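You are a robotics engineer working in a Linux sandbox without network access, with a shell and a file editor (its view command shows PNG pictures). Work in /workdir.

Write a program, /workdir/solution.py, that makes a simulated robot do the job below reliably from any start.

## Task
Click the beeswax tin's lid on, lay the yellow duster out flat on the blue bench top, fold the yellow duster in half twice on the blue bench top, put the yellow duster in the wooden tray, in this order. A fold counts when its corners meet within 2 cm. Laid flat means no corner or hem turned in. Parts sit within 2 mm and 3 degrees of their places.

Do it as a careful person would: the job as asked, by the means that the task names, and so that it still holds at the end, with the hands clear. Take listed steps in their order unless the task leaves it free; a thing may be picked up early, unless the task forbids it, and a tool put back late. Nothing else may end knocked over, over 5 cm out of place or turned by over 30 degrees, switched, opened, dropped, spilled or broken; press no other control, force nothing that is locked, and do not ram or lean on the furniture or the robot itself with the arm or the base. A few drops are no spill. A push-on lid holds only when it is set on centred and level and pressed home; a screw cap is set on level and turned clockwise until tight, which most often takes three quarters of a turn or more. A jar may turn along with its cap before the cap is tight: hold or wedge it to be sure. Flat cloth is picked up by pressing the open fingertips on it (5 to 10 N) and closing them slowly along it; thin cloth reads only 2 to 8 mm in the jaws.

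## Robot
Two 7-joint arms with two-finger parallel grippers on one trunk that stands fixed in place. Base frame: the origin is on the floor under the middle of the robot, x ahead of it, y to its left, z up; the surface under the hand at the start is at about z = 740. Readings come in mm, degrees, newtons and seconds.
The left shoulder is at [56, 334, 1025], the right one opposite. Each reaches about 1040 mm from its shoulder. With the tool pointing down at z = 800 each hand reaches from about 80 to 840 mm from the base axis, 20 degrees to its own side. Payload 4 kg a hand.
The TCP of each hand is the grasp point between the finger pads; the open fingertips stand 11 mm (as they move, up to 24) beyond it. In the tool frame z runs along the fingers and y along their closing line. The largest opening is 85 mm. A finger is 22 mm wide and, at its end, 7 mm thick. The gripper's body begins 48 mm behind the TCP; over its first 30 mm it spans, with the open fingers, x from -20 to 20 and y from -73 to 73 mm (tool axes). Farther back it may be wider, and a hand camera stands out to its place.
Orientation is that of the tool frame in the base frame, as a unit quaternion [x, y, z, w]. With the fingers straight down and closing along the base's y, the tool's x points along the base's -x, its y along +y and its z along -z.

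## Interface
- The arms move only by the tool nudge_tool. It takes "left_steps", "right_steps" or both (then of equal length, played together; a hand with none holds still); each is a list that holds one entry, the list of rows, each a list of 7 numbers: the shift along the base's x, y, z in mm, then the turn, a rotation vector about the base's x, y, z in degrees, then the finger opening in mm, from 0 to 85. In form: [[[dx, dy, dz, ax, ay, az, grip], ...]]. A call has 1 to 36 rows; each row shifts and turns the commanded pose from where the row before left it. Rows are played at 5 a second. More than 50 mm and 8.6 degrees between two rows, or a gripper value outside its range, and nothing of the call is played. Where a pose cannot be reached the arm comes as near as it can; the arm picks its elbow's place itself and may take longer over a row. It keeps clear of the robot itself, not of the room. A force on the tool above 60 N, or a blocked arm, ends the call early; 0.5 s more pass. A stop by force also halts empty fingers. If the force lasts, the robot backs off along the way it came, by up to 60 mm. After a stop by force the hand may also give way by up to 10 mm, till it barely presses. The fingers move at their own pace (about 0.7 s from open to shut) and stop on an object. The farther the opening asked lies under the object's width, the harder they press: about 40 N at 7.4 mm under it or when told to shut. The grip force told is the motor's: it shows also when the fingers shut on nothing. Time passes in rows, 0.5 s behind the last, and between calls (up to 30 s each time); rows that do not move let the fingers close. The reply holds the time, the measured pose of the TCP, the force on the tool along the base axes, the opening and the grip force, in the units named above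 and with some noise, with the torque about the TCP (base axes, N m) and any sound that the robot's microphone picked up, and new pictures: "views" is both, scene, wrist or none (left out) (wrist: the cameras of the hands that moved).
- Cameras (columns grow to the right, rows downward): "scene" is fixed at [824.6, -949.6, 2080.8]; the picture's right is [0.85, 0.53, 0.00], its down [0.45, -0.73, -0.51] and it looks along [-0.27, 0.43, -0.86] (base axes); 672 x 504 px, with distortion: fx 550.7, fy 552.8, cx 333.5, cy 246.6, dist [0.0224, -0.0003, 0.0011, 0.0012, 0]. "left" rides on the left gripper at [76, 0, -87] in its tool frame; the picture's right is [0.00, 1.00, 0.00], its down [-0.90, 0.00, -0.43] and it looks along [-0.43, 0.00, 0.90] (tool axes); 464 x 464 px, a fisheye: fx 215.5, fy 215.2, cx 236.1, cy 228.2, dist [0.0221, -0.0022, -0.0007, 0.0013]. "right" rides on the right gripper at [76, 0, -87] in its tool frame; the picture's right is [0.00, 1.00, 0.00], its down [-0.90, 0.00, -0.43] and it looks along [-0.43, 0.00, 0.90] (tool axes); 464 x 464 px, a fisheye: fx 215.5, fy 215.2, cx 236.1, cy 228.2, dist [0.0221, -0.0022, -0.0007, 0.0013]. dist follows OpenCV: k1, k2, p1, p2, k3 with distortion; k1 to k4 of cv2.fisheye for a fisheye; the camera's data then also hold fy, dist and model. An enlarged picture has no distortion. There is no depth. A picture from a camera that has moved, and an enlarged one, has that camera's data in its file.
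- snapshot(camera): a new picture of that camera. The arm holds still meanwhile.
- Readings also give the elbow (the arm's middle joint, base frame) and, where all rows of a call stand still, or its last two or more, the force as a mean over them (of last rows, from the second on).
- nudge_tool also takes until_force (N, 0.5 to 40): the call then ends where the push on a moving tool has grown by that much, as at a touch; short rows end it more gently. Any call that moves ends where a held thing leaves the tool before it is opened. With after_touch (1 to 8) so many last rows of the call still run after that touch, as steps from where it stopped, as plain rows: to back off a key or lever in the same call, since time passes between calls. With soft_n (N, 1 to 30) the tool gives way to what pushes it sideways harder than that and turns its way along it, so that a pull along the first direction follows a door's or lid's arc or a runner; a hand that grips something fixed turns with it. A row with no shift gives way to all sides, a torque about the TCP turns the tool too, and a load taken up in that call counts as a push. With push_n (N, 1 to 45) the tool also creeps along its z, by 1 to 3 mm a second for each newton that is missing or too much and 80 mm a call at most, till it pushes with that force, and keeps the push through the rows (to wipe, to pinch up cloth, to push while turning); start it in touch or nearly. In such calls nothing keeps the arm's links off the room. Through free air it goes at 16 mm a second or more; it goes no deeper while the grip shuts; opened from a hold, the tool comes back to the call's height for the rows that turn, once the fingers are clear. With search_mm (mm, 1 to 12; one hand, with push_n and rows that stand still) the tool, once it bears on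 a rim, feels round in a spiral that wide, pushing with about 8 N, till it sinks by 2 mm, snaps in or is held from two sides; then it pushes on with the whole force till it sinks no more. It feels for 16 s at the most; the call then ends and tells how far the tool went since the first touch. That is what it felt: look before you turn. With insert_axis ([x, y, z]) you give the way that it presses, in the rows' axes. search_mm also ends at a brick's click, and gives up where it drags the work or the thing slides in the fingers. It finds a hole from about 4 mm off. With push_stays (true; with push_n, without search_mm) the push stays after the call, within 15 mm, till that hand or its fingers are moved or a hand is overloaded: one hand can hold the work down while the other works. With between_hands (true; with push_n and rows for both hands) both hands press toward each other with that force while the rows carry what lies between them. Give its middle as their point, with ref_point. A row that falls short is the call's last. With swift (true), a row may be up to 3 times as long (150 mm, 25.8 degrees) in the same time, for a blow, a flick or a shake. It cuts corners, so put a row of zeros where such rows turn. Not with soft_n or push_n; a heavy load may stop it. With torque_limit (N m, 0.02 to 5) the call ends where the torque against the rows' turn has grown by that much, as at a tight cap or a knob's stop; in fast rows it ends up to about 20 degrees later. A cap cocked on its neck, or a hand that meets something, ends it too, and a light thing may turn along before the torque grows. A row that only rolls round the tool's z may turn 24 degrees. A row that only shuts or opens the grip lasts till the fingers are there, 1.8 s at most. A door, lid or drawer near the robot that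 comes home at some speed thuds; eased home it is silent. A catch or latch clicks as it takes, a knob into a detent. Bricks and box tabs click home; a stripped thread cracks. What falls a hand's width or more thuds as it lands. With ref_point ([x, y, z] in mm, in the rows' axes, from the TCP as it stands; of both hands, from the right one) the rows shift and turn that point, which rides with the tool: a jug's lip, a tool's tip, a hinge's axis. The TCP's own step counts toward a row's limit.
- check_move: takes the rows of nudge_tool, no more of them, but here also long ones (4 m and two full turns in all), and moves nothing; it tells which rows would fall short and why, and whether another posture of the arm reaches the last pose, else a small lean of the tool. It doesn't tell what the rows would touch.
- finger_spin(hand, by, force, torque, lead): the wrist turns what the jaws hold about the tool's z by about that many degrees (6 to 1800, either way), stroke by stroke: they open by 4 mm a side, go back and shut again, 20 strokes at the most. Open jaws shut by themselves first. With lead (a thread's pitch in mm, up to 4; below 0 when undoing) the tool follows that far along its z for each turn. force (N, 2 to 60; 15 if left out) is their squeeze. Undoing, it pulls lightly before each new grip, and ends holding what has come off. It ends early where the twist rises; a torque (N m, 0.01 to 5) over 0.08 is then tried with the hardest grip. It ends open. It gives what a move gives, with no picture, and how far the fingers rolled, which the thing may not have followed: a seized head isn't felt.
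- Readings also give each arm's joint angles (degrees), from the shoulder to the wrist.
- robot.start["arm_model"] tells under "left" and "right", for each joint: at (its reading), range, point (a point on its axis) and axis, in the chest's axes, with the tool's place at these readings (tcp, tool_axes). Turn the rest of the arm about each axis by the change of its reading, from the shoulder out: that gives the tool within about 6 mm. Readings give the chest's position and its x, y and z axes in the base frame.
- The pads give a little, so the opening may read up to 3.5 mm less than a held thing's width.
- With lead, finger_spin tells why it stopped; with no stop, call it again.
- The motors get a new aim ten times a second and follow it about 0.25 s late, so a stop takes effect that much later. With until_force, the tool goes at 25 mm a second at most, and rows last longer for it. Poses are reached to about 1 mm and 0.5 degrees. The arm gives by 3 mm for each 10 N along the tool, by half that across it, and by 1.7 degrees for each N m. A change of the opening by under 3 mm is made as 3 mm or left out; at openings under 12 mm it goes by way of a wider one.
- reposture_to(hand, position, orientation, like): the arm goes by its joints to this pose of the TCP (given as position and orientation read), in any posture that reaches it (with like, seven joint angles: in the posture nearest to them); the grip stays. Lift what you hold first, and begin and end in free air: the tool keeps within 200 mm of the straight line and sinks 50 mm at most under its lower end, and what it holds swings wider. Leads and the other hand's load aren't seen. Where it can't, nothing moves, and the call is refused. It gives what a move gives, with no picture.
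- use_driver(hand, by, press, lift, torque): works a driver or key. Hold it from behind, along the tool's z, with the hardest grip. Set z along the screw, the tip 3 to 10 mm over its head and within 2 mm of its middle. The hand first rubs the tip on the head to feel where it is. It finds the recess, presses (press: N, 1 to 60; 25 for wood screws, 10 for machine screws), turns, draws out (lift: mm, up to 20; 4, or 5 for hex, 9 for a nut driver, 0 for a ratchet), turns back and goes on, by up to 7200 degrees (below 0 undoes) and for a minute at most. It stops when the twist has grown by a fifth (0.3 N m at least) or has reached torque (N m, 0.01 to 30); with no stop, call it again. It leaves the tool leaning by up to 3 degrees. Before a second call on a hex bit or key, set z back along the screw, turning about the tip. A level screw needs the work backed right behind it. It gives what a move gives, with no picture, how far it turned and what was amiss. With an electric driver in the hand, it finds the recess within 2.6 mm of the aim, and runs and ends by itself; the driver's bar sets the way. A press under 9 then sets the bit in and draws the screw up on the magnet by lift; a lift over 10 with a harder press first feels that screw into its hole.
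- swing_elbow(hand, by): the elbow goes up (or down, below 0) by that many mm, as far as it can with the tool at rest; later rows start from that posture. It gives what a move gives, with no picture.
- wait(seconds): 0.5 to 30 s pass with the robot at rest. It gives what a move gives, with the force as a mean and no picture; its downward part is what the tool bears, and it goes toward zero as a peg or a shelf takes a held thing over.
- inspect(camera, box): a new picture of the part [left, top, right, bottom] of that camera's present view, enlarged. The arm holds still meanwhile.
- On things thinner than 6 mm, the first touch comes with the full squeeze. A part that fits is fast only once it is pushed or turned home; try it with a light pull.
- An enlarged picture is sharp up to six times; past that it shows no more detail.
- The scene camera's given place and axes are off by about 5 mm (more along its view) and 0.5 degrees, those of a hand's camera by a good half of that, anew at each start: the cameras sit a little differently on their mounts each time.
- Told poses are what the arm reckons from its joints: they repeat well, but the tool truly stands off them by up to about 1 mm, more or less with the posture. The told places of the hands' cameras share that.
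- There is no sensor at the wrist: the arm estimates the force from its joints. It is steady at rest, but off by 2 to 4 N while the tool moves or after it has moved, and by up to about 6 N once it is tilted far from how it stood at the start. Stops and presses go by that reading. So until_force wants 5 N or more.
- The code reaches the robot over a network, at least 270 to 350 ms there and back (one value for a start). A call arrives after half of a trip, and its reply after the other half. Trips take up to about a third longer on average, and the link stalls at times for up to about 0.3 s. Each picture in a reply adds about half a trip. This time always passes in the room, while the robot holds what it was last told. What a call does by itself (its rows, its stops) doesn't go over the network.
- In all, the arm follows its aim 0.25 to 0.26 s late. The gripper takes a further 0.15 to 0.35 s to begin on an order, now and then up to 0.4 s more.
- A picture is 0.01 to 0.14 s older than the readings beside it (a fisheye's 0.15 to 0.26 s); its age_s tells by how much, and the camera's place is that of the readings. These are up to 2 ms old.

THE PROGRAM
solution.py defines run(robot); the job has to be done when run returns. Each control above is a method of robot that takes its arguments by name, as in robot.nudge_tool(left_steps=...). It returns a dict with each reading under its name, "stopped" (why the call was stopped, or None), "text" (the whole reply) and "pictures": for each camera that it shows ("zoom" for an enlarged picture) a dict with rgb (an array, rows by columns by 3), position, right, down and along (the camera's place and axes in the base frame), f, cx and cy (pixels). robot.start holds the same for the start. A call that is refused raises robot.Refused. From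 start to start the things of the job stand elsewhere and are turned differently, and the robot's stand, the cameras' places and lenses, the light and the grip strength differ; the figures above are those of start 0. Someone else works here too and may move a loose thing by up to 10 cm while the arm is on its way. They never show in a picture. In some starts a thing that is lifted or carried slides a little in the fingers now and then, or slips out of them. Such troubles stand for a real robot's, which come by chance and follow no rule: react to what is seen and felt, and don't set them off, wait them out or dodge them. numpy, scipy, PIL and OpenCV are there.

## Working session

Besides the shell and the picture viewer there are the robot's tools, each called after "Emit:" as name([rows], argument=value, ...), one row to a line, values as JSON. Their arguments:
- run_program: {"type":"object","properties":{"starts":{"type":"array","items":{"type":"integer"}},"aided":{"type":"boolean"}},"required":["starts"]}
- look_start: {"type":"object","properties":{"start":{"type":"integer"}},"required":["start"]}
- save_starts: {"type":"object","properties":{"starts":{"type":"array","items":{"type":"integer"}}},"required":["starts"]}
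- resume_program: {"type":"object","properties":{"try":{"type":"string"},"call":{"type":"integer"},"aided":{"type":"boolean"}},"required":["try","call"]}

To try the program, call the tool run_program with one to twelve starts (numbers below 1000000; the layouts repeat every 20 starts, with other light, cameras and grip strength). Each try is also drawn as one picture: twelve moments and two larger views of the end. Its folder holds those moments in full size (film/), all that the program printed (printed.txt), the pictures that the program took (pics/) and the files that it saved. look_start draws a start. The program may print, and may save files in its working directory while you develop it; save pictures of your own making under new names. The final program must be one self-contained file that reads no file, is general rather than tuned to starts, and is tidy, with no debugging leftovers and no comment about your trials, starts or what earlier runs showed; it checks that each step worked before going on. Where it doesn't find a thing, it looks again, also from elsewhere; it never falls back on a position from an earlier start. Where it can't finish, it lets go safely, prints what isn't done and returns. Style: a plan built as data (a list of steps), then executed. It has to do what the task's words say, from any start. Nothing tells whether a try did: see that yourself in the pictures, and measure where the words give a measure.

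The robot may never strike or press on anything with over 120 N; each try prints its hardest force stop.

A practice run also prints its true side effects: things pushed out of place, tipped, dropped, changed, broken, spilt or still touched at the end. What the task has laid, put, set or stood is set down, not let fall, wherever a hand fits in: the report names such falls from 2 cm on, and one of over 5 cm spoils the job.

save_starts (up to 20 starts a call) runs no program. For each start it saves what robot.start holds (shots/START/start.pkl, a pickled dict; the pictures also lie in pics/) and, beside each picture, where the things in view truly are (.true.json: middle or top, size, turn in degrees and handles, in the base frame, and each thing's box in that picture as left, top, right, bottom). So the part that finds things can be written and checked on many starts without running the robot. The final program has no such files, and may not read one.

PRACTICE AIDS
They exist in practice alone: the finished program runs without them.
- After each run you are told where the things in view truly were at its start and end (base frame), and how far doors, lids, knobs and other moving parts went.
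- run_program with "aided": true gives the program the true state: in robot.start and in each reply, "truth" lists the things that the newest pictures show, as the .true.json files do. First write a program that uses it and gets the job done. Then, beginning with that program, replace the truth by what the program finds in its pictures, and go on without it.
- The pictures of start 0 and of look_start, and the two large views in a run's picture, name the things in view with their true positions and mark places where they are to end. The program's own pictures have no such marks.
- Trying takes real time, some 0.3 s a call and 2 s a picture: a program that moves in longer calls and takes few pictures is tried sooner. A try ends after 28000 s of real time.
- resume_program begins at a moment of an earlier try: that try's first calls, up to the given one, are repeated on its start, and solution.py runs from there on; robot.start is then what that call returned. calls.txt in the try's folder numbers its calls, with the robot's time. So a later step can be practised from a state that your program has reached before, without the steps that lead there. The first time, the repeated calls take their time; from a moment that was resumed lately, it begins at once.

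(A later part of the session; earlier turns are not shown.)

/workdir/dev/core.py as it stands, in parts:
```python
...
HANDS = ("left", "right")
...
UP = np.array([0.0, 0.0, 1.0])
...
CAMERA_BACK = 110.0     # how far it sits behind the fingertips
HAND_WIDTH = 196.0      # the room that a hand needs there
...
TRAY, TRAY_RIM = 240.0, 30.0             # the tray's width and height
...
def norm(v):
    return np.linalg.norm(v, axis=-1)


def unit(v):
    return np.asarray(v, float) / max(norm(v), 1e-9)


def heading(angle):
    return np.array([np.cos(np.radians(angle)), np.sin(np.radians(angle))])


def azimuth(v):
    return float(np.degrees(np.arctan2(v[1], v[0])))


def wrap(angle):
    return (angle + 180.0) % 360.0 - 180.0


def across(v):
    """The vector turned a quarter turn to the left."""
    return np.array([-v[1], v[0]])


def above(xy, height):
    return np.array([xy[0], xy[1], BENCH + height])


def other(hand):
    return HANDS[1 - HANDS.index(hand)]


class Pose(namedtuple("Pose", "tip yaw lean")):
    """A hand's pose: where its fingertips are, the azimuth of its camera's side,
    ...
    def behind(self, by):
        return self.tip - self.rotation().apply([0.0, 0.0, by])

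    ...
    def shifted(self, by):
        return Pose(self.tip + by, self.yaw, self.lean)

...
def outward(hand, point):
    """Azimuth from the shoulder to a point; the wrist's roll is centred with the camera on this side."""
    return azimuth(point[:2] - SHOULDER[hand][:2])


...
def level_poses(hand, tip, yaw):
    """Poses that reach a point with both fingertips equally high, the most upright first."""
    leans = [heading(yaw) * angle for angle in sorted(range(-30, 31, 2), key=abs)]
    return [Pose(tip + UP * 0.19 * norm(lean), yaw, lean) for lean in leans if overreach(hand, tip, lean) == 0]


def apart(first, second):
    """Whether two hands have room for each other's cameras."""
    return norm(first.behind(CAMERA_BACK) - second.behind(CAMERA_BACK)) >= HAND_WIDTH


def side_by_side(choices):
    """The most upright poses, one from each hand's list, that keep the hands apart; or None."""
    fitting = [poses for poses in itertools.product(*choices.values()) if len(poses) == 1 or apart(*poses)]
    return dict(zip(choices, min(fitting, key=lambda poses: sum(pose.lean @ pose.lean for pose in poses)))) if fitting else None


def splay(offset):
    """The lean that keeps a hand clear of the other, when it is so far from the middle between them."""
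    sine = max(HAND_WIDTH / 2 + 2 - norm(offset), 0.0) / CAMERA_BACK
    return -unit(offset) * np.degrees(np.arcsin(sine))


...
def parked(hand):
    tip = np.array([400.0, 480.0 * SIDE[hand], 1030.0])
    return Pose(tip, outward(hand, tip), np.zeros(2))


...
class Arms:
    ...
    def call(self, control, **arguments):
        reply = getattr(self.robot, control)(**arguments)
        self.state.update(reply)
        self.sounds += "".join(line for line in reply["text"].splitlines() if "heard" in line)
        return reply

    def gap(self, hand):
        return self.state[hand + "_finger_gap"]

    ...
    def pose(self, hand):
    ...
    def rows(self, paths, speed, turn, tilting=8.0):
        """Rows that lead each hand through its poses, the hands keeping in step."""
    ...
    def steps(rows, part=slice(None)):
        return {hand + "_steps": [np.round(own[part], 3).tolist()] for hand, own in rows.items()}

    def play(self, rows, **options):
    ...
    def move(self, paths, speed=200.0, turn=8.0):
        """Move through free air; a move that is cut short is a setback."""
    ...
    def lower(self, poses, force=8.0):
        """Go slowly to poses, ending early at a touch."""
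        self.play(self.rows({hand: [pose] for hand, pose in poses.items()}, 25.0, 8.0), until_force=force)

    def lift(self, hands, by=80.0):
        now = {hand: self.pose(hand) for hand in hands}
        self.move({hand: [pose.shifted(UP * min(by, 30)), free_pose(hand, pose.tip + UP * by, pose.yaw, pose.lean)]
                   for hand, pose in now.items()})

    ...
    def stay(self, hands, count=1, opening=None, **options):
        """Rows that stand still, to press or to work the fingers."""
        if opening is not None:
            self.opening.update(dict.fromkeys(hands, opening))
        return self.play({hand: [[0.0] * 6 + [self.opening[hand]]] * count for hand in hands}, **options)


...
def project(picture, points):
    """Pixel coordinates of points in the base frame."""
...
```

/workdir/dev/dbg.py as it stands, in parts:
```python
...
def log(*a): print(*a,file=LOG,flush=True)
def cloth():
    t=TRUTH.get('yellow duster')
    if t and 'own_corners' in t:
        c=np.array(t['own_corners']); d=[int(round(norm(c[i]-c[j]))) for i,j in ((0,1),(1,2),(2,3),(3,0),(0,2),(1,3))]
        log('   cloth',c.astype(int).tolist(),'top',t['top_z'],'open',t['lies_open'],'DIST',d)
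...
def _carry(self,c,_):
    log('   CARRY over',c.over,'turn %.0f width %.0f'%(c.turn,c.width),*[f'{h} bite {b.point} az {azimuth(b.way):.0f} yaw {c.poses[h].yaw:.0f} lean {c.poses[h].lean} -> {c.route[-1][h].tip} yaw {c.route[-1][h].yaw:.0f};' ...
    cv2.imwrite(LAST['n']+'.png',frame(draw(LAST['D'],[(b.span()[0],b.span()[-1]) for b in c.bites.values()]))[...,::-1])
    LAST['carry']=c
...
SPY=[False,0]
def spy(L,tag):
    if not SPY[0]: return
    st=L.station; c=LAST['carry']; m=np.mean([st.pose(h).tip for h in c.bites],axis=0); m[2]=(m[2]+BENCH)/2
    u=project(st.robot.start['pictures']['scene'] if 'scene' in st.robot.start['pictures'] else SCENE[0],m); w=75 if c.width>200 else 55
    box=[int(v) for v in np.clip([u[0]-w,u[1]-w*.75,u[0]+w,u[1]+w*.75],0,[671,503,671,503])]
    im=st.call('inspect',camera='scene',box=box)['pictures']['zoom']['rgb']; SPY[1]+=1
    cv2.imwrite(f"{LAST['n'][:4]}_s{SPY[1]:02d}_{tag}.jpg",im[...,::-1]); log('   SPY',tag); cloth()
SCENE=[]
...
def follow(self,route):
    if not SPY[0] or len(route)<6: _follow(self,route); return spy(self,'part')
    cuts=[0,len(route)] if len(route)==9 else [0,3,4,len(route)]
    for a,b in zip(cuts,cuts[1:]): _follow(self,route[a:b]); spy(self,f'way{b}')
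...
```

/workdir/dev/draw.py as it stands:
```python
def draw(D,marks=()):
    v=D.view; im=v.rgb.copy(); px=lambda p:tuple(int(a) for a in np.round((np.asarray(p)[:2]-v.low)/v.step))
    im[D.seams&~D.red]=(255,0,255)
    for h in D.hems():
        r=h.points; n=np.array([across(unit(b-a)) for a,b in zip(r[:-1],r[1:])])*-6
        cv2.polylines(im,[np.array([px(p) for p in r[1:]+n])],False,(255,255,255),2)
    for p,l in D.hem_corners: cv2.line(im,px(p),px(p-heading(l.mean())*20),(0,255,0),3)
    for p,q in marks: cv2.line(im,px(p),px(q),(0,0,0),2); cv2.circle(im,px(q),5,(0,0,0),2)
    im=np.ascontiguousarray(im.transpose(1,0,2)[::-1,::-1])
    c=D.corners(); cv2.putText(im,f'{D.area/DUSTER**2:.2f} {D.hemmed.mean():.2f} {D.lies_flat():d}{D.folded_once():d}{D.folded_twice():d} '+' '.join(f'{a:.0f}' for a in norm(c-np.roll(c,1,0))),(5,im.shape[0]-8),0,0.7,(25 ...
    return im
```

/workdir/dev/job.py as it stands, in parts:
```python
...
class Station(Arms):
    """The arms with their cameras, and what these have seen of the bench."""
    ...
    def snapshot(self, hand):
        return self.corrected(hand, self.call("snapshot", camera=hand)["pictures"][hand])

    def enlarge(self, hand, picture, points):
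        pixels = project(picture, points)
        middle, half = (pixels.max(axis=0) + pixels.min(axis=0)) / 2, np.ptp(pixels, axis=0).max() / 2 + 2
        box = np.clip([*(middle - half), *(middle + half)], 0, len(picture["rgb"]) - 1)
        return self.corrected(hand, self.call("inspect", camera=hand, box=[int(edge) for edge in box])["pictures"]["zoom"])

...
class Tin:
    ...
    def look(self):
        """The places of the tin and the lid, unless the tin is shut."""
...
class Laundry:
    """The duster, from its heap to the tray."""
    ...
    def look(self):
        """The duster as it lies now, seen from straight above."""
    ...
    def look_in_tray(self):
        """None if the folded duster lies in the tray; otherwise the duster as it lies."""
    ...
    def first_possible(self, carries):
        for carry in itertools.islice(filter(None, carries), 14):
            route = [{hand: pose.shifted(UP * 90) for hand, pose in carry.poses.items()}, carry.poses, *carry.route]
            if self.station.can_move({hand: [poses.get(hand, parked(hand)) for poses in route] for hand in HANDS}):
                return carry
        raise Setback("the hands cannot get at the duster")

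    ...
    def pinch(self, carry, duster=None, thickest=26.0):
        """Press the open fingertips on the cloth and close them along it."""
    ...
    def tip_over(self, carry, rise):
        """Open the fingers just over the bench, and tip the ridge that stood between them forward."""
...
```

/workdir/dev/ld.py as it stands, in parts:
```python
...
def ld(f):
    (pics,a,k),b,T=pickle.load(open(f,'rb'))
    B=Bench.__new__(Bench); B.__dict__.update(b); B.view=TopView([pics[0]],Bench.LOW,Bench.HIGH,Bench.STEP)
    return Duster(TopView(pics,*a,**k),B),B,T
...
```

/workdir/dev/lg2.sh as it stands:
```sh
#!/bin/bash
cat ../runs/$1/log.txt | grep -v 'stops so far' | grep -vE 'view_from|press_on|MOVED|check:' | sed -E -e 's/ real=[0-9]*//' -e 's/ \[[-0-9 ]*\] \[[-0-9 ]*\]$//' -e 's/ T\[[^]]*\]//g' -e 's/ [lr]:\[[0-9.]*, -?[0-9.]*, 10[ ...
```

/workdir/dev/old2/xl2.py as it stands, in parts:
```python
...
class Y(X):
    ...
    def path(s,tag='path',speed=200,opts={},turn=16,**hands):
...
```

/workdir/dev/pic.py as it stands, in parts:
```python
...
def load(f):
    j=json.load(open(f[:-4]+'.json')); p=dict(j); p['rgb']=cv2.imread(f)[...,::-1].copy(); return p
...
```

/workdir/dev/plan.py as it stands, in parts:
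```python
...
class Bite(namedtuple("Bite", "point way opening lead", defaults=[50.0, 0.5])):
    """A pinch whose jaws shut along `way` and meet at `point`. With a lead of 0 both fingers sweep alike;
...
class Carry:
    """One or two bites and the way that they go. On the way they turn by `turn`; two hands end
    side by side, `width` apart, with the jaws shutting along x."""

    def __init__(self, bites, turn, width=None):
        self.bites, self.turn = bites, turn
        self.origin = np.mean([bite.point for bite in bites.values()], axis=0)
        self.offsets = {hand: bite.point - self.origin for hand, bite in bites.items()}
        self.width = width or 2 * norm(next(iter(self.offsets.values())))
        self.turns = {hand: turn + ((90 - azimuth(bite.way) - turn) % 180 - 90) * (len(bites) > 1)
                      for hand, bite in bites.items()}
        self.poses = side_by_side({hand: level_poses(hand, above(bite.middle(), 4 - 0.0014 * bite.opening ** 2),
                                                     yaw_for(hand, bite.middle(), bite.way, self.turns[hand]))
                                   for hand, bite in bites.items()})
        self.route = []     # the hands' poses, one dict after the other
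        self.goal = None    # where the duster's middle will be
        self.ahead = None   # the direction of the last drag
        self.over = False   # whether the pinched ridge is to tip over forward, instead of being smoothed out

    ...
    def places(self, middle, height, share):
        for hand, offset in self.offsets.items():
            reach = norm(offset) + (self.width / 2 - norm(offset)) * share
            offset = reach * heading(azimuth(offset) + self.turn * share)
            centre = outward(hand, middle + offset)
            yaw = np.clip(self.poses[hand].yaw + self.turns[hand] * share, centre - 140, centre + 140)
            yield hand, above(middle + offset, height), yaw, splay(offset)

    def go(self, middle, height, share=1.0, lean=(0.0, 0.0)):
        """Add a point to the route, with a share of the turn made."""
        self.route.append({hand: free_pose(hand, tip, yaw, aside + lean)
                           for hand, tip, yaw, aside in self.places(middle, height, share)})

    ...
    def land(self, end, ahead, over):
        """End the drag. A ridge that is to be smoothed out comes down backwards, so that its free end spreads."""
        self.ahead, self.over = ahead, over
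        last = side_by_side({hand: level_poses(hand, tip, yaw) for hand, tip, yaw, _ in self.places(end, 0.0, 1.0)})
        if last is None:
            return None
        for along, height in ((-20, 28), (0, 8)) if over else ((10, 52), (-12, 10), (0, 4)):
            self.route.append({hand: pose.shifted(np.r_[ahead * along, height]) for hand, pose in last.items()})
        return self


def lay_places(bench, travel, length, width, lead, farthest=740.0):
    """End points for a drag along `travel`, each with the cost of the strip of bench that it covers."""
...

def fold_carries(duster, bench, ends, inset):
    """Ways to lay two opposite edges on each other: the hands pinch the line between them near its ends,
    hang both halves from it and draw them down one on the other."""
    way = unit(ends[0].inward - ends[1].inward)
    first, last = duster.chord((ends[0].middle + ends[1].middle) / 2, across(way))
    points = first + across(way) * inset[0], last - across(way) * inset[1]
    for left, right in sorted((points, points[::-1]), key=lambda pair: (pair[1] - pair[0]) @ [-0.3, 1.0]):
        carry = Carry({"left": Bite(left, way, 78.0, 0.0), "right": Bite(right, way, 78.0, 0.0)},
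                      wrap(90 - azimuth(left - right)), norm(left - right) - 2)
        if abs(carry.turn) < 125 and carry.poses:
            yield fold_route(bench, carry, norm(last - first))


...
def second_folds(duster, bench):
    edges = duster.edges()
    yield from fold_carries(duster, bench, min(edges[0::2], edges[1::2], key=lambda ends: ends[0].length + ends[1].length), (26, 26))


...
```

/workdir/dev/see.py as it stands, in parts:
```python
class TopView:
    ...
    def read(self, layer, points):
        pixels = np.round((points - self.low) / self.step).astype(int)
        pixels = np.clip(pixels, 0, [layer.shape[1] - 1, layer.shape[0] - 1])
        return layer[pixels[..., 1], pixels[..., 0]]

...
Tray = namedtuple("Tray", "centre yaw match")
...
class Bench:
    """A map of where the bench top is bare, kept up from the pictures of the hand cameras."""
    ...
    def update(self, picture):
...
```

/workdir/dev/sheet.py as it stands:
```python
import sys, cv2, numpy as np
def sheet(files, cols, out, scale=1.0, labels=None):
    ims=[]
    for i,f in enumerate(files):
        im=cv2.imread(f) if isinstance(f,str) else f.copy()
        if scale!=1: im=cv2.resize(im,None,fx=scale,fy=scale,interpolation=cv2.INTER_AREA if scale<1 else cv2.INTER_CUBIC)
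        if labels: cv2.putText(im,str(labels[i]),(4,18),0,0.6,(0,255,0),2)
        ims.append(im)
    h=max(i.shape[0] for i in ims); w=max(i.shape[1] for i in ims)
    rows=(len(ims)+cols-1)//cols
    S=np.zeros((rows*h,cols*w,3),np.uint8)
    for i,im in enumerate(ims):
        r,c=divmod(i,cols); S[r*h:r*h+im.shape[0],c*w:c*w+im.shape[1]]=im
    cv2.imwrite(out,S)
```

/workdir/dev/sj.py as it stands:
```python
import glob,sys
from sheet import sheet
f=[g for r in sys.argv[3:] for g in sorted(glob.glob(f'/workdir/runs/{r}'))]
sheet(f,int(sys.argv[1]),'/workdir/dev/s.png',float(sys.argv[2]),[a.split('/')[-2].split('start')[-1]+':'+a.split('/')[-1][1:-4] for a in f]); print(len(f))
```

```bash
cd /workdir/runs; for r in 025_start*; do echo == $r; awk '/SEEN.*once 1/{p=1; print; n=0; next} p&&/SEEN/{print; getline; print; p=0} p{print}' $r/log.txt | grep -E 'SEEN|cloth|CARRY|pinch|follow' | sed -E -e 's/ real=[0-9]*//' -e 's/ \[[-0-9 ]*\] \[[-0-9 ]*\]$//' -e 's/ T\[[^]]*\]//g' -e 's/ [lr]:\[[0-9.]*, -?[0-9.]*, 10[56][0-9.]*\] F\[[^]]*\] g[0-9.\/]*//' | cut -c1-170; done | head -90
```

```text
== 025_start0
== 025_start1
== 025_start2
== 025_start3
== 025_start4
   SEEN x014_look #294 area 0.50 hemmed 0.69 flaps [20, 17] flat 0 once 1 twice 0 [331.3 151.8 325.  173.6] [ 471.2 -270.2  622.  -253.   629.4   71.9  456.2   60.8]
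   cloth [[470, -268, 741], [458, 63, 748], [478, 84, 741], [464, -252, 752]] top 768.0 open 0.49 DIST [331, 30, 336, 20, 352, 315]
   CARRY over True right bite [ 532.6 -101.6] az 93 yaw 3 lean [0. 0.] -> [510. -60. 752.] yaw -90;
[pinch] t=579.2 #300 r:[533.3, -99.7, 765.9] F[1.1, 1.2, 6.8] g3.6/10.0
[pinch] t=580.8 #301 r:[532.7, -100.5, 766.2] F[0.5, 1.5, 3.6] g3.6/9.7
[follow] t=588.1 #302 r:[510.3, -61.7, 773.8] F[-0.7, -0.2, 2.2] g3.9/12.2
   SEEN x015_look #307 area 0.26 hemmed 0.55 flaps [51, 13] flat 0 once 0 twice 0 [149.9 168.  141.9 186.2] [ 359.2 -135.9  527.2 -138.   551.4    1.8  365.6   13.8]
   cloth [[363, 5, 747], [366, 18, 741], [366, 7, 741], [414, 10, 761]] top 773.0 open 0.26 DIST [15, 11, 52, 53, 7, 53]
   SEEN x030_look #562 area 0.51 hemmed 0.68 flaps [17] flat 0 once 1 twice 0 [329.6 163.7 322.6 161.2] [ 455.4 -258.9  618.4 -244.4  590.6   76.9  429.6   69.6]
   cloth [[456, -259, 741], [468, -260, 748], [434, 73, 747], [431, 71, 747]] top 756.0 open 0.5 DIST [14, 335, 4, 331, 333, 333]
   CARRY over True right bite [519.2 -88.6] az 94 yaw 4 lean [0. 0.] -> [510. -60. 752.] yaw -90;
[pinch] t=1138.2 #568 r:[520.5, -88.2, 766.1] F[-1.9, -0.3, 8.4] g3.9/12.1
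[follow] t=1148.8 #569 r:[508.4, -60.2, 770.1] F[-0.8, -0.6, 2.9] g3.6/36.9
   SEEN x031_look #574 area 0.26 hemmed 0.57 flaps [28] flat 0 once 0 twice 0 [171.7 139.7 155.9 156.8] [ 415.2 -158.4  553.6 -140.   558.8   15.8  402.1   12.8]
   cloth [[401, 15, 741], [402, 14, 748], [396, 8, 741], [371, -31, 741]] top 768.0 open 0.26 DIST [7, 11, 46, 55, 9, 55]
== 025_start5
   SEEN x028_look #548 area 0.50 hemmed 0.69 flaps [] flat 0 once 1 twice 0 [340.7 147.2 337.7 166.8] [ 396.2 -194.8  543.4 -193.4  561.9  143.8  395.2  145.9]
   cloth [[395, 145, 741], [400, 142, 743], [397, -192, 742], [399, -186, 741]] top 767.0 open 0.48 DIST [6, 334, 6, 331, 337, 328]
   CARRY over True right bite [467.7 -24.2] az 90 yaw 0 lean [0. 0.] -> [530. -60. 752.] yaw -90;
[pinch] t=1138.3 #554 r:[468.8, -22.1, 766.2] F[1.3, 2.0, 7.7] g3.7/11.2
[pinch] t=1140.0 #555 r:[467.8, -22.8, 766.8] F[0.7, 1.4, 2.1] g3.7/10.7
[follow] t=1147.5 #556 r:[530.0, -60.2, 776.5] F[-0.3, 1.5, 5.4] g3.7/34.8
   SEEN x029_look #561 area 0.27 hemmed 0.54 flaps [] flat 0 once 0 twice 1 [167.9 158.4 161.3 170.6] [ 411.1 -153.8  568.8 -139.5  566.9   21.8  396.6   13.5]
   cloth [[401, 14, 742], [403, 1, 741], [398, 13, 743], [398, 3, 742]] top 768.0 open 0.25 DIST [13, 13, 10, 11, 3, 5]
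== 025_start6
== 025_start7
   SEEN x030_look #581 area 0.50 hemmed 0.67 flaps [17, 14] flat 0 once 1 twice 0 [350.5 144.9 347.7 150.6] [ 424.1 -212.9  568.8 -205.4  553.6  141.9  403.1  136.9]
   cloth [[424, -210, 748], [405, 103, 770], [400, 138, 741], [407, -199, 741]] top 770.0 open 0.48 DIST [314, 46, 337, 21, 349, 303]
   CARRY over True right bite [476.9 -34.2] az 93 yaw 3 lean [0. 0.] -> [530. -60. 752.] yaw -90;
[pinch] t=1146.6 #587 r:[478.1, -35.3, 766.8] F[-2.6, -2.1, 8.2] g3.3/20.8
[follow] t=1153.5 #588 r:[530.1, -58.0, 772.8] F[-0.9, 1.6, 4.2] g3.6/21.1
   SEEN x031_look #593 area 0.27 hemmed 0.57 flaps [37] flat 0 once 0 twice 0 [150.2 162.1 134.  202.2] [ 411.4 -162.8  565.7 -113.   561.    20.9  363.1  -20.5]
   cloth [[401, 0, 754], [396, 1, 741], [360, -19, 743], [393, 3, 742]] top 784.0 open 0.27 DIST [14, 41, 40, 15, 47, 4]
```

```bash
cd /workdir/dev
cat > xp3.py <<'E'
def run(robot):
    st=Station(robot)
    st.opening.update(left=78.,right=78.)
    def poses(s,a,b,z): return {'left':Pose(np.array([590.-s,0,z]),0.,np.array([a,0.])),'right':Pose(np.array([590.,0,z]),0.,np.array([-b,0.]))}
    st.move({h:[p] for h,p in poses(190,25,5,840).items()},300,16)
    for b in (0,8,14):
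        for a in (20,25,30,35,40,45):
            for s in range(60,150,10):
                r=st.robot.check_move(**st.steps(st.rows({h:[p] for h,p in poses(s,a,b,840).items()},2000.,60.,60.)))
                if 'short' not in r['text']: break
                last=r['text']
            log('b',b,'a',a,'s',s)
    log(last[-600:])
E
./mk.sh core.py see.py plan.py job.py draw.py dbg.py xp3.py
```

```text
(no output)
```

Emit:
resume_program(try="023_start7", call=129, aided=true)

```text
start 7: the program crashed; ended at 252 s after 19 calls; force stops 0; side effects: none; picture: runs/030_start7/film.png
truly, at the start (base frame, mm): beeswax tin middle [493.0, 283.0, 754.0], turned -9.0 degrees; beeswax lid middle [410.0, 443.0, 745.0], turned 58.0 degrees; yellow duster middle [425.0, -65.0, 759.0], its own corners [[462.0, -10.0, 741.0], [544.0, -85.0, 741.0], [397.0, -27.0, 789.0], [397.0, 20.0, 741.0]], 22% lying open; blue bench top top [628.0, -10.0, 740.0], turned -90.0 degrees; duster tray top [491.0, -460.0, 745.0], turned -91.0 degrees; pink t-shirt middle [798.0, 425.0, 776.0], its own corners (two of the hem, then the upper outer ends) [[728.0, 423.0, 746.0], [789.0, 424.0, 746.0], [828.0, 329.0, 745.0], [741.0, 506.0, 749.0]], the middle of its top edge [883.0, 427.0, 747.0], 19% lying open; wash basket middle [793.0, 420.0, 777.0], turned -90.0 degrees
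truly, at the end (base frame, mm): beeswax tin middle [493.0, 283.0, 754.0], turned -9.0 degrees; beeswax lid middle [410.0, 443.0, 745.0], turned 58.0 degrees; yellow duster middle [541.0, -4.0, 743.0], its own corners [[459.0, -167.0, 742.0], [471.0, -170.0, 741.0], [476.0, 166.0, 741.0], [465.0, 161.0, 750.0]], 51% lying open; blue bench top top [628.0, -10.0, 740.0], turned -90.0 degrees; duster tray top [491.0, -460.0, 745.0], turned -91.0 degrees
Traceback (most recent call last):
  File "solution.py", line 1401, in run
    log(last[-600:])
        ^^^^
UnboundLocalError: cannot access local variable 'last' where it is not associated with a value
```

```bash
cd /workdir/dev; cat ../runs/030_start7/log.txt | cut -c1-300; cat ../runs/030_start7/printed.txt
```

```text
[run] t=245.7 #1 real=2919 l:[391.7, 0.6, 860.6] F[0.7, -3.5, 1.7] T[0.5, 0.14, 0.24] g78.9/0.0 r:[591.1, 1.2, 863.6] F[0.3, -0.9, -1.6] T[0.04, 0.13, 0.0] g78.0/0.1 [ 59  28   0 115  45  30 -96] [ 20  59 -30  50  22  80 -42]
b 0 a 20 s 60
b 0 a 25 s 60
b 0 a 30 s 60
b 0 a 35 s 60
b 0 a 40 s 60
b 0 a 45 s 60
b 8 a 20 s 60
b 8 a 25 s 60
b 8 a 30 s 60
b 8 a 35 s 60
b 8 a 40 s 60
b 8 a 45 s 60
b 14 a 20 s 60
b 14 a 25 s 60
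b 14 a 30 s 60
b 14 a 35 s 60
b 14 a 40 s 60
b 14 a 45 s 60
Traceback (most recent call last):
  File "solution.py", line 1401, in run
    log(last[-600:])
        ^^^^
UnboundLocalError: cannot access local variable 'last' where it is not associated with a value
```

```bash
cd /workdir/dev; cat > xp3.py <<'E'
def run(robot):
    st=Station(robot)
    st.opening.update(left=78.,right=78.)
    def poses(s,a,b,z): return {'left':Pose(np.array([590.-s,0,z]),0.,np.array([a,0.])),'right':Pose(np.array([590.,0,z]),0.,np.array([-b,0.]))}
    for a,b,s0 in ((36,0,140),(30,0,155),(24,14,140)):
        st.move({h:[p] for h,p in poses(s0+10,a,b,840).items()},300,16)
        r=st.robot.check_move(**st.steps(st.rows({h:[p] for h,p in poses(20,a,b,840).items()},2000.,60.,60.)))
        log('CHECK',' | '.join(l[:200] for l in r['text'].split('\n') if not l.startswith(('left_','right_','chest','time'))))
        st.lower({'left':poses(50,a,b,840)['left']},6.0)
        log('a',a,'b',b,'s',st.pose('right').tip-st.pose('left').tip)
        p=st.call('inspect',camera='scene',box=[300,190,440,295])['pictures']['zoom']['rgb']
        cv2.imwrite(f'x001_s{a}.jpg',p[...,::-1])
        st.move({h:[p] for h,p in poses(s0+30,a,b,840).items()},300,16)
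E
./mk.sh core.py see.py plan.py job.py draw.py dbg.py xp3.py; python3 - <<'E'
import json,numpy as np,sys
sys.path.insert(0,'/workdir')
from solution import project
import glob
f=sorted(glob.glob('/workdir/runs/028_start7/pics/160_scene.json'))[0]
d=json.load(open(f)); print(d.keys())
print(project(d,np.array([[540.,0,930]])))
E
```

```text
dict_keys(['position', 'right', 'down', 'along', 'f', 'cx', 'cy', 'fy', 'dist', 'model', 'age_s'])
[[389.5 178.3]]
```

```bash
cd /workdir/dev; sed -i 's/box=\[300,190,440,295\]/box=[320,130,460,235]/' xp3.py; ./mk.sh core.py see.py plan.py job.py draw.py dbg.py xp3.py
```

```text
(no output)
```

Emit:
resume_program(try="023_start7", call=129, aided=true)

```text
start 7: the program ran to its end; ended at 271 s after 15 calls; force stops 0; side effects: none; picture: runs/031_start7/film.png
truly, at the start (base frame, mm): beeswax tin middle [493.0, 283.0, 754.0], turned -9.0 degrees; beeswax lid middle [410.0, 443.0, 745.0], turned 58.0 degrees; yellow duster middle [425.0, -65.0, 759.0], its own corners [[462.0, -10.0, 741.0], [544.0, -85.0, 741.0], [397.0, -27.0, 789.0], [397.0, 20.0, 741.0]], 22% lying open; blue bench top top [628.0, -10.0, 740.0], turned -90.0 degrees; duster tray top [491.0, -460.0, 745.0], turned -91.0 degrees; pink t-shirt middle [798.0, 425.0, 776.0], its own corners (two of the hem, then the upper outer ends) [[728.0, 423.0, 746.0], [789.0, 424.0, 746.0], [828.0, 329.0, 745.0], [741.0, 506.0, 749.0]], the middle of its top edge [883.0, 427.0, 747.0], 19% lying open; wash basket middle [793.0, 420.0, 777.0], turned -90.0 degrees
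truly, at the end (base frame, mm): beeswax tin middle [493.0, 283.0, 754.0], turned -9.0 degrees; beeswax lid middle [410.0, 443.0, 745.0], turned 58.0 degrees; yellow duster middle [541.0, -4.0, 743.0], its own corners [[459.0, -167.0, 742.0], [471.0, -170.0, 741.0], [476.0, 166.0, 741.0], [465.0, 161.0, 750.0]], 51% lying open; blue bench top top [628.0, -10.0, 740.0], turned -90.0 degrees; duster tray top [491.0, -460.0, 745.0], turned -91.0 degrees
```

```bash
cd /workdir/dev; ./lg2.sh 031_start7 260; python3 sj.py 3 0.9 "031_start7/x*.jpg"
```

```text
[run] t=245.9 #1 l:[427.3, 0.9, 858.3] F[0.1, -4.3, 0.4] g78.9/0.0 r:[588.8, 0.7, 864.2] F[0.3, -0.6, -2.5] g78.0/0.1
CHECK every row is in reach
[run] t=251.3 #2 l:[518.3, -0.7, 858.1] F[0.5, -2.6, 1.0] g78.9/0.1 r:[591.7, -0.4, 863.4] F[-0.3, 0.3, -1.3] g78.0/0.1
     > stopped in row 20 (left hand): the force on the tool changed by as much as was asked (hand on the other arm); the commanded pose now lies on the row's line, as far along as the tool got
a 36 b 0 s [59.6  0.4  0.8]
[run] t=253.9 #4 l:[407.3, 0.6, 859.4] F[0.6, -1.1, 1.7] g78.9/0.1 r:[590.1, 0.3, 863.4] F[-0.3, -0.1, -1.4] g78.0/0.0
[run] t=254.9 #5 l:[413.1, -0.5, 859.3] F[-0.7, -1.6, 1.9] g78.9/0.0 r:[590.1, 0.3, 863.0] F[-0.2, -0.4, -1.2] g78.0/0.1
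CHECK every row is in reach
[run] t=260.6 #6 l:[507.4, -1.2, 859.1] F[0.4, -1.5, -0.2] g78.9/0.1 r:[593.0, -1.6, 862.6] F[-0.8, -1.2, -1.5] g78.0/0.1
     > stopped in row 22 (left hand): the force on the tool changed by as much as was asked (hand on the other arm); the commanded pose now lies on the row's line, as far along as the tool got
a 30 b 0 s [73.8 -0.4  0.4]
[run] t=262.5 #8 l:[393.5, 0.6, 859.7] F[1.4, -3.1, 0.6] g78.9/0.0 r:[589.8, 0.1, 863.6] F[-0.6, -0.9, -1.0] g78.0/0.1
[run] t=263.9 #9 l:[430.9, -0.5, 861.3] F[-0.7, -0.2, 1.4] g78.9/0.1 r:[595.9, 0.1, 861.8] F[-0.8, -1.0, -1.3] g78.0/0.1
CHECK every row is in reach
[run] t=269.2 #10 l:[528.1, -1.2, 861.1] F[-4.0, -1.2, 3.3] g78.9/0.0 r:[597.2, -2.2, 861.6] F[4.5, 0.0, -1.1] g78.0/0.1
a 24 b 14 s [53.7 -1.  -0.9]
[run] t=271.0 #12 l:[413.7, 1.7, 862.2] F[0.6, -2.6, -0.8] g78.9/0.0 r:[593.5, 2.2, 862.7] F[-0.4, -1.2, -1.1] g78.0/0.0
3
```

View /workdir/dev/s.png

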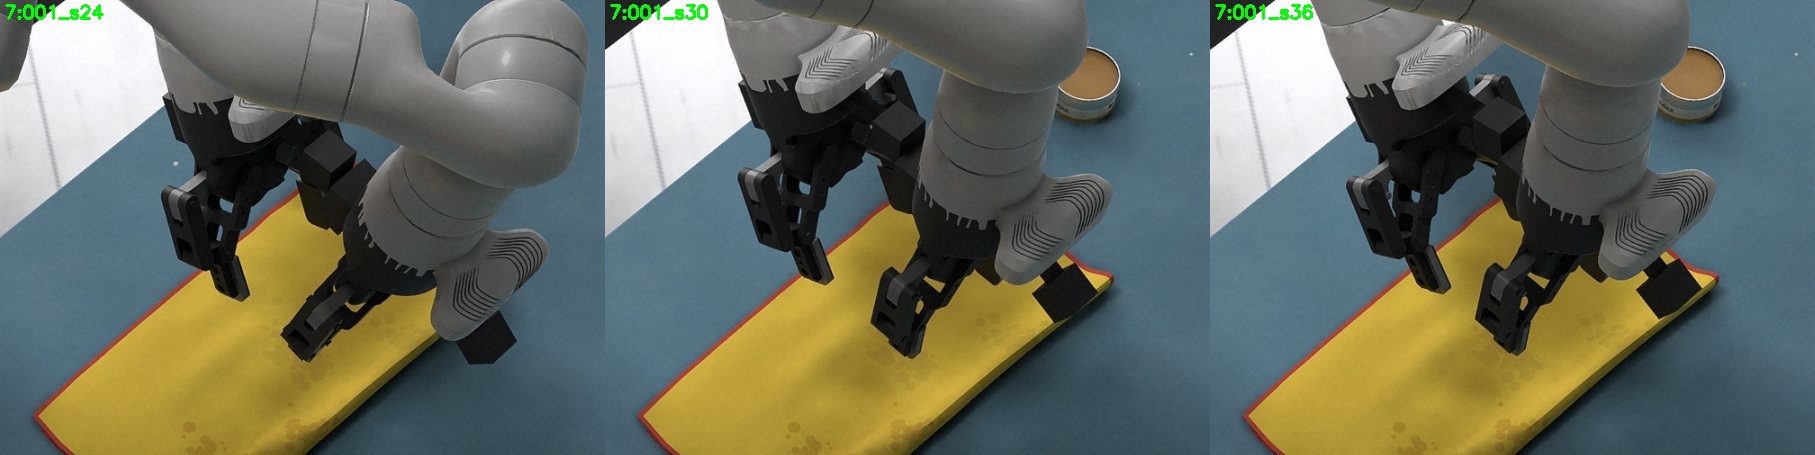

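```bash
cd /workdir/dev
python3 - <<'E'
s=open('core.py').read()
s=s.replace('''    """Whether two hands have room for each other's cameras."""
    return norm(first.behind(CAMERA_BACK) - second.behind(CAMERA_BACK)) >= HAND_WIDTH
''','''    """Whether two hands have room for each other's cameras, side by side or one over the other."""
    staggered = abs(norm(first.lean) - norm(second.lean)) >= 30
    return norm(first.behind(CAMERA_BACK) - second.behind(CAMERA_BACK)) >= HAND_WIDTH - 48 * staggered
''')
s=s.replace("sorted(range(-30, 31, 2), key=abs)","sorted(range(-34, 35, 2), key=abs)")
open('core.py','w').write(s)
s=open('plan.py').read()
s=s.replace('''    side by side, `width` apart, with the jaws shutting along x."""''','''    side by side, with the jaws shutting along x: `width` apart, or else just as they began."""''')
s=s.replace('''        self.width = width or 2 * norm(next(iter(self.offsets.values())))
''','''        self.width = width
''')
s=s.replace('''            reach = norm(offset) + (self.width / 2 - norm(offset)) * share
            offset = reach * heading(azimuth(offset) + self.turn * share)
            centre = outward(hand, middle + offset)
            yaw = np.clip(self.poses[hand].yaw + self.turns[hand] * share, centre - 140, centre + 140)
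            yield hand, above(middle + offset, height), yaw, splay(offset)
''','''            reach, way, tilt = norm(offset), heading(azimuth(offset) + self.turn * share), self.poses[hand].lean @ unit(offset)
            if self.width:
                reach += (self.width / 2 - reach) * share
                tilt = -splay(reach)
            centre = outward(hand, middle + way * reach)
            yaw = np.clip(self.poses[hand].yaw + self.turns[hand] * share, centre - 140, centre + 140)
            yield hand, above(middle + way * reach, height + 0.19 * abs(tilt)), yaw, way * tilt
''')
s=s.replace('''        self.ahead, self.over = ahead, over
        last = side_by_side({hand: level_poses(hand, tip, yaw) for hand, tip, yaw, _ in self.places(end, 0.0, 1.0)})
        if last is None:
            return None
        for along, height in ((-20, 28), (0, 8)) if over else ((10, 52), (-12, 10), (0, 4)):
''','''        self.ahead, self.over = ahead, over
        if over:
            self.go(end - ahead * 20, 28)
            self.go(end, 8)
            return self
        last = side_by_side({hand: level_poses(hand, above(tip, 0), yaw) for hand, tip, yaw, _ in self.places(end, 0.0, 1.0)})
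        if last is None:
            return None
        for along, height in ((10, 52), (-12, 10), (0, 4)):
''')
s=s.replace('''                      wrap(90 - azimuth(left - right)), norm(left - right) - 2)''','''                      wrap(90 - azimuth(left - right)))''')
s=s.replace('''def fold_carries(duster, bench, ends, inset):''','''def fold_carries(duster, bench, ends, insets):''')
s=s.replace('''    points = first + across(way) * inset[0], last - across(way) * inset[1]
''','''    hemmed = [duster.hemmed[np.argmin(norm(duster.outline - end))] for end in (first, last)]
    points = first + across(way) * insets[int(hemmed[0])], last - across(way) * insets[int(hemmed[1])]
''')
s=s.replace("(26, 26))","(20, 50))")
open('plan.py','w').write(s)
s=open('core.py').read()
s=s.replace('''def splay(offset):
    """The lean that keeps a hand clear of the other, when it is so far from the middle between them."""
    sine = max(HAND_WIDTH / 2 + 2 - norm(offset), 0.0) / CAMERA_BACK
    return -unit(offset) * np.degrees(np.arcsin(sine))
''','''def splay(reach):
    """The lean that keeps a hand clear of the other, when it is so far from the middle between them."""
    return np.degrees(np.arcsin(max(HAND_WIDTH / 2 + 2 - reach, 0.0) / CAMERA_BACK))
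''')
open('core.py','w').write(s)
s=open('dbg.py').read()
s=s.replace("w=75 if c.width>200 else 55","w=75 if max(norm(o) for o in c.offsets.values())>100 else 55").replace("(c.turn,c.width)","(c.turn,c.width or 0)")
open('dbg.py','w').write(s)
E
cat > xp2.py <<'E'
def side(L,x,y,tag):
    st=L.station; st.opening['left']=85.
    p=Pose(np.array([x,y+50,768.]),90.,np.array([0,-48.]))
    st.move({'left':[Pose(st.pose('left').tip+UP*40,st.pose('left').yaw,st.pose('left').lean),p.shifted(UP*70),p]},300,16)
    peek(L,x,y,tag)
def peek(L,x,y,tag):
    st=L.station
    pic=st.snapshot('left'); z=st.enlarge('left',pic,np.array([[x-70,y,740],[x+50,y,740],[x,y,790.]]))
    SPY[1]+=1; cv2.imwrite(f"x009_s{SPY[1]:02d}_{tag}.jpg",z['rgb'][::-1,::-1,::-1]); cloth()
def run(robot):
    st=Station(robot); L=Laundry(st)
    SCENE.append(st.call('snapshot',camera='scene')['pictures']['scene'])
    st.bench=Bench([st.snapshot(h) for h in HANDS]); st.bench.tin=np.array([493.,283.]); log('front',st.bench.front)
    st.camera_error={'left':np.array([1.7,-.6,0])}
    L.place=np.array([545.,0]); D=L.look()
    SPY[0]=True
    c=L.first_possible(second_folds(D,st.bench)); L.pinch(c,D); L.follow(c.route)
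    P={h:st.pose(h) for h in HANDS}; x=P['left'].tip[0]; y=P['left'].tip[1]+50; mid=(P['left'].tip[1]+50+P['right'].tip[1]-20)/2
    st.opening.update({h:st.gap(h)+28 for h in HANDS}); st.stay(HANDS); st.lift(HANDS,70); spy(L,'open')
    side(L,x,y,'standing')
    o=st.opening['right']; st.opening['left']=o
    st.move({h:[P[h].shifted(UP*80),P[h]] for h in HANDS},[300,100],16)
    ahead={h:st.pose(h).shifted(np.r_[45,0,6]) for h in HANDS}
    st.move({h:[p,p.shifted(UP*80)] for h,p in ahead.items()},[80,200]); spy(L,'tipped')
    side(L,x,y,'tipped')
    st.opening['right']=60.
    g=Pose(np.array([x+24,mid,740.-4+9]),P['right'].yaw,np.zeros(2))
    st.move({'right':[g.shifted(UP*70),g]},[200,60]); peek(L,x,y,'down')
    st.opening['right']=0.
    st.play({'right':[[-27*s,0,z,0,0,0,0] for s,z in ((.35,2),(.35,2),(.2,2),(.08,1),(.02,0),(0,0))]}); log('gap',st.gap('right'))
    peek(L,x,y,'shut')
    st.lift(['right'],60); peek(L,x,y,'up')
    st.move({'left':[st.pose('left').shifted(np.array([0,50,100.])),parked('left')]},300,16)
    tray=Tray(np.array([493.,-460]),-1,1); way=heading(tray.yaw-90)
    k=Carry({'right':Bite(st.pose('right').tip[:2],heading(180),60.)},-91); LAST['carry']=k
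    k.poses['right']=st.pose('right'); hanging=132
    rim = tray.centre - way * TRAY / 2; end = tray.centre + way * 52
    for point, height, share in ((k.origin-[40,0], hanging + 45, 0),(rim - way * 60, hanging + 45, 1), (rim - way * 45, hanging + 15, 1),
                                 (rim + way * 20, hanging + 2, 1), (rim + way * 60, 68, 1),(end - way * 20, 45, 1), (end, 16, 1)): k.go(point,height,share)
    k.ahead=way
    L.follow(k.route); L.tip_over(k,6.); spy(L,'end')
    L.tray=tray; L.look_in_tray()
E
./mk.sh core.py see.py plan.py job.py draw.py dbg.py xp2.py; python3 - <<'E'
exec(open('ld.py').read())
D,B,T=ld('../runs/029_start7/x001_look.pkl')
for c in second_folds(D,B):
    print(c.bites,c.turn,c.poses)
    for r in c.route: print(*[f'{p.tip} {p.yaw:.0f} {p.lean}' for p in r.values()])
E
```

```text
{'left': Bite(point=array([505.,  -3.]), way=array([0., 1.]), opening=78.0, lead=0.0), 'right': Bite(point=array([604.,  -5.]), way=array([0., 1.]), opening=78.0, lead=0.0)} -88.69256436161399 {'left': Pose(tip=array([505.,  -3., 741.]), yaw=-1.3074356383860106, lean=array([30., -1.])), 'right': Pose(tip=array([604.,  -5., 735.]), yaw=-1.3074356383860106, lean=array([ 0., -0.]))}
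[505.  -3. 846.] -1 [30. -1.] [604.  -5. 840.] -1 [0. 0.]
[492.  -1. 921.] -10 [30. -5.] [589. -18. 915.] -10 [0. 0.]
[445.   3. 926.] -50 [ 19. -23.] [509. -73. 920.] -50 [0. 0.]
[414. -10. 926.] -90 [ -0. -30.] [ 414. -109.  920.] -90 [0. 0.]
[302. -10. 921.] -90 [-18. -30.] [ 302. -109.  915.] -90 [-18.   0.]
[302. -10. 801.] -90 [-18. -30.] [ 302. -109.  795.] -90 [-18.   0.]
[356. -10. 794.] -90 [-18. -30.] [ 356. -109.  788.] -90 [-18.   0.]
[500. -10. 774.] -90 [ -0. -30.] [ 500. -109.  768.] -90 [0. 0.]
[520. -10. 754.] -90 [ -0. -30.] [ 520. -109.  748.] -90 [0. 0.]
{'left': Bite(point=array([604.,  -5.]), way=array([0., 1.]), opening=78.0, lead=0.0), 'right': Bite(point=array([505.,  -3.]), way=array([0., 1.]), opening=78.0, lead=0.0)} 91.30743563838598 {'left': Pose(tip=array([604.,  -5., 735.]), yaw=-1.3074356383860106, lean=array([ 0., -0.])), 'right': Pose(tip=array([505.,  -3., 741.]), yaw=-1.3074356383860106, lean=array([30., -1.]))}
[604.  -5. 840.] -1 [0. 0.] [505.  -3. 846.] -1 [30. -1.]
[589.  -3. 915.] 8 [0. 0.] [491. -16. 921.] 8 [30.  4.]
[510.   2. 920.] 49 [0. 0.] [445. -72. 926.] 49 [20. 23.]
[414. -11. 920.] 90 [0. 0.] [ 414. -110.  926.] 90 [ 0. 30.]
[302. -11. 915.] 85 [-18.   0.] [ 302. -110.  921.] 90 [-18.  30.]
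[302. -11. 795.] 85 [-18.   0.] [ 302. -110.  801.] 90 [-18.  30.]
[356. -11. 788.] 90 [-18.   0.] [ 356. -110.  794.] 90 [-18.  30.]
[500. -11. 768.] 90 [0. 0.] [ 500. -110.  774.] 90 [ 0. 30.]
[520. -11. 748.] 90 [0. 0.] [ 520. -110.  754.] 90 [ 0. 30.]
```

Emit:
resume_program(try="023_start7", call=129, aided=true)

```text
start 7: the program ran to its end; ended at 325 s after 52 calls; force stops 0; side effects: none; picture: runs/032_start7/film.png
truly, at the start (base frame, mm): beeswax tin middle [493.0, 283.0, 754.0], turned -9.0 degrees; beeswax lid middle [410.0, 443.0, 745.0], turned 58.0 degrees; yellow duster middle [425.0, -65.0, 759.0], its own corners [[462.0, -10.0, 741.0], [544.0, -85.0, 741.0], [397.0, -27.0, 789.0], [397.0, 20.0, 741.0]], 22% lying open; blue bench top top [628.0, -10.0, 740.0], turned -90.0 degrees; duster tray top [491.0, -460.0, 745.0], turned -91.0 degrees; pink t-shirt middle [798.0, 425.0, 776.0], its own corners (two of the hem, then the upper outer ends) [[728.0, 423.0, 746.0], [789.0, 424.0, 746.0], [828.0, 329.0, 745.0], [741.0, 506.0, 749.0]], the middle of its top edge [883.0, 427.0, 747.0], 19% lying open; wash basket middle [793.0, 420.0, 777.0], turned -90.0 degrees
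truly, at the end (base frame, mm): beeswax tin middle [493.0, 283.0, 754.0], turned -9.0 degrees; beeswax lid middle [410.0, 443.0, 745.0], turned 58.0 degrees; yellow duster middle [482.0, -476.0, 754.0], its own corners [[567.0, -417.0, 746.0], [523.0, -390.0, 751.0], [511.0, -365.0, 759.0], [505.0, -380.0, 754.0]], 26% lying open; blue bench top top [628.0, -10.0, 740.0], turned -90.0 degrees; duster tray top [491.0, -467.0, 745.0], turned -91.0 degrees; wooden tray middle [491.0, -467.0, 755.0], turned -91.0 degrees; folded pink t-shirt middle [755.0, -435.0, 771.0], turned -89.0 degrees
```

```bash
cd /workdir/dev; ./lg2.sh 032_start7 200; cat ../runs/032_start7/printed.txt; python3 sj.py 4 0.7 "032_start7/x*.jpg"
```

```text
front 334.0
   SEEN x001_look #9 area 0.53 hemmed 0.68 flaps [] flat 0 once 1 twice 0 [334.7 159.7 341.2 166.4] [ 462.2 -168.9  621.9 -170.3  628.9  170.8  462.6  165.8]
   cloth [[459, -167, 742], [471, -170, 741], [476, 166, 741], [465, 161, 750]] top 759.0 open 0.51 DIST [12, 336, 15, 328, 333, 331]
   CARRY over True turn -89 width 0 left bite [505.9  -3. ] az 89 yaw -1 lean [30.  -0.7] -> [520.  -11.  753.7] yaw -90; right bite [603.9  -5.2] az 89 yaw -1 lean [ 0. -0.] -> [ 520. -109.  748.] ya
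[pinch] t=265.4 #16 l:[496.9, -3.9, 766.8] F[2.0, -2.5, 10.0] g6.0/15.3 r:[605.4, -4.3, 765.8] F[-2.1, -1.1, 7.3] g3.3/20.4
   SPY pinch
   cloth [[467, -128, 742], [480, -129, 741], [492, 133, 741], [478, 120, 751]] top 778.0 open 0.4 DIST [13, 262, 22, 248, 262, 249]
[follow] t=273.0 #18 l:[518.0, 0.9, 771.2] F[-4.0, -3.2, 8.4] g3.6/20.4 r:[519.9, -107.6, 767.1] F[-2.1, 1.3, 6.1] g3.6/20.7
   SPY way9
   cloth [[396, 47, 741], [392, 32, 741], [399, 37, 741], [419, 41, 742]] top 783.0 open 0.22 DIST [16, 9, 20, 24, 10, 28]
[run] t=276.6 #20 l:[518.1, 0.8, 772.3] F[-0.9, -2.2, 0.6] g31.5/0.0 r:[521.2, -107.1, 767.6] F[-1.4, 0.3, -0.4] g31.2/0.0
[run] t=277.9 #21 l:[517.3, 1.7, 837.6] F[-0.2, -1.4, -0.2] g31.5/0.0 r:[518.0, -109.4, 835.0] F[0.8, 0.4, -1.5] g31.2/0.0
   SPY open
   cloth [[393, 48, 741], [391, 33, 741], [400, 39, 741], [420, 43, 742]] top 777.0 open 0.25 DIST [15, 11, 20, 27, 11, 31]
[side] t=282.3 #23 l:[519.4, 106.7, 783.6] F[-0.9, -2.7, 0.0] g85.2/0.0 r:[518.6, -109.3, 834.4] F[1.0, -0.3, -1.4] g31.2/0.1
   cloth [[393, 48, 741], [391, 33, 741], [400, 39, 741], [420, 43, 742]] top 777.0 open 0.25 DIST [15, 11, 20, 27, 11, 31]
[run] t=287.4 #26 l:[517.4, 1.2, 771.2] F[-1.1, -0.5, 2.2] g31.5/0.9 r:[520.0, -108.1, 767.5] F[-0.4, 0.6, -1.0] g31.2/0.2
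[run] t=290.1 #27 l:[563.3, 0.8, 857.1] F[-0.9, -1.5, -0.9] g31.5/0.1 r:[564.6, -107.9, 852.6] F[-1.6, 0.7, -1.3] g31.2/0.0
   SPY tipped
   cloth [[436, 60, 747], [424, 41, 744], [415, 39, 741], [435, 44, 743]] top 769.0 open 0.26 DIST [23, 10, 21, 17, 30, 11]
[side] t=294.5 #29 l:[517.2, 106.1, 783.4] F[-3.6, -0.9, -0.2] g84.9/0.1 r:[564.7, -107.9, 852.7] F[-1.8, 0.7, -1.0] g31.2/0.1
   cloth [[436, 60, 747], [424, 41, 744], [415, 39, 741], [435, 44, 743]] top 769.0 open 0.26 DIST [23, 10, 21, 17, 30, 11]
[run] t=298.0 #32 l:[516.9, 106.2, 783.7] F[-3.2, -0.9, -0.2] g84.9/0.0 r:[541.9, -44.7, 768.0] F[-0.5, 0.1, -1.0] g60.3/0.0
   cloth [[436, 60, 747], [424, 41, 744], [415, 39, 741], [435, 44, 743]] top 769.0 open 0.26 DIST [23, 10, 21, 17, 30, 11]
[run] t=301.3 #35 l:[516.9, 106.3, 783.6] F[-3.3, -1.0, -0.2] g84.9/0.1 r:[515.3, -44.5, 774.8] F[0.6, -0.8, 0.1] g3.9/7.5
gap 3.9
   cloth [[418, 60, 745], [397, 43, 745], [387, 42, 741], [408, 47, 744]] top 776.0 open 0.25 DIST [27, 11, 22, 16, 36, 12]
[run] t=303.6 #38 l:[517.0, 106.2, 783.6] F[-3.5, -0.9, -0.3] g84.9/0.1 r:[514.1, -44.3, 835.4] F[-0.7, -0.1, -2.9] g3.9/6.9
   cloth [[461, 62, 741], [424, 38, 746], [409, 37, 741], [430, 41, 745]] top 836.0 open 0.22 DIST [44, 16, 22, 38, 58, 7]
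[run] t=307.4 #41 r:[514.3, -44.1, 835.1] F[-0.5, -0.3, -1.8] g3.9/6.9
[follow] t=311.0 #42 r:[496.5, -295.2, 909.8] F[-1.6, -0.3, -1.8] g3.9/7.4
   SPY way3
   cloth [[564, -258, 777], [528, -242, 753], [534, -248, 741], [522, -277, 741]] top 911.0 open 0.1 DIST [46, 15, 31, 58, 48, 37]
[follow] t=313.6 #44 r:[495.3, -359.4, 897.8] F[-0.7, 0.8, -1.5] g3.9/7.2
   SPY way4
   cloth [[560, -329, 762], [533, -293, 747], [516, -266, 741], [506, -295, 741]] top 899.0 open 0.14 DIST [47, 32, 31, 67, 80, 28]
[follow] t=316.4 #46 r:[492.3, -512.5, 779.4] F[-0.2, -0.3, 0.5] g3.9/7.4
   SPY way7
   cloth [[570, -393, 746], [525, -371, 751], [512, -346, 757], [506, -363, 754]] top 783.0 open 0.24 DIST [50, 29, 18, 71, 75, 21]
[tip_over] t=318.4 #48 r:[492.0, -512.0, 778.3] F[-0.3, -0.3, -0.4] g32.1/0.0
[tip_over] t=321.0 #49 r:[491.1, -557.1, 864.2] F[-0.2, -0.4, -1.1] g32.1/0.0
   SPY end
   cloth [[567, -417, 746], [523, -390, 751], [511, -365, 759], [505, -380, 754]] top 777.0 open 0.26 DIST [52, 29, 17, 73, 78, 21]
   IN TRAY True
   cloth [[567, -417, 746], [523, -390, 751], [511, -365, 759], [505, -380, 754]] top 777.0 open 0.26 DIST [52, 29, 17, 73, 78, 21]
13
```

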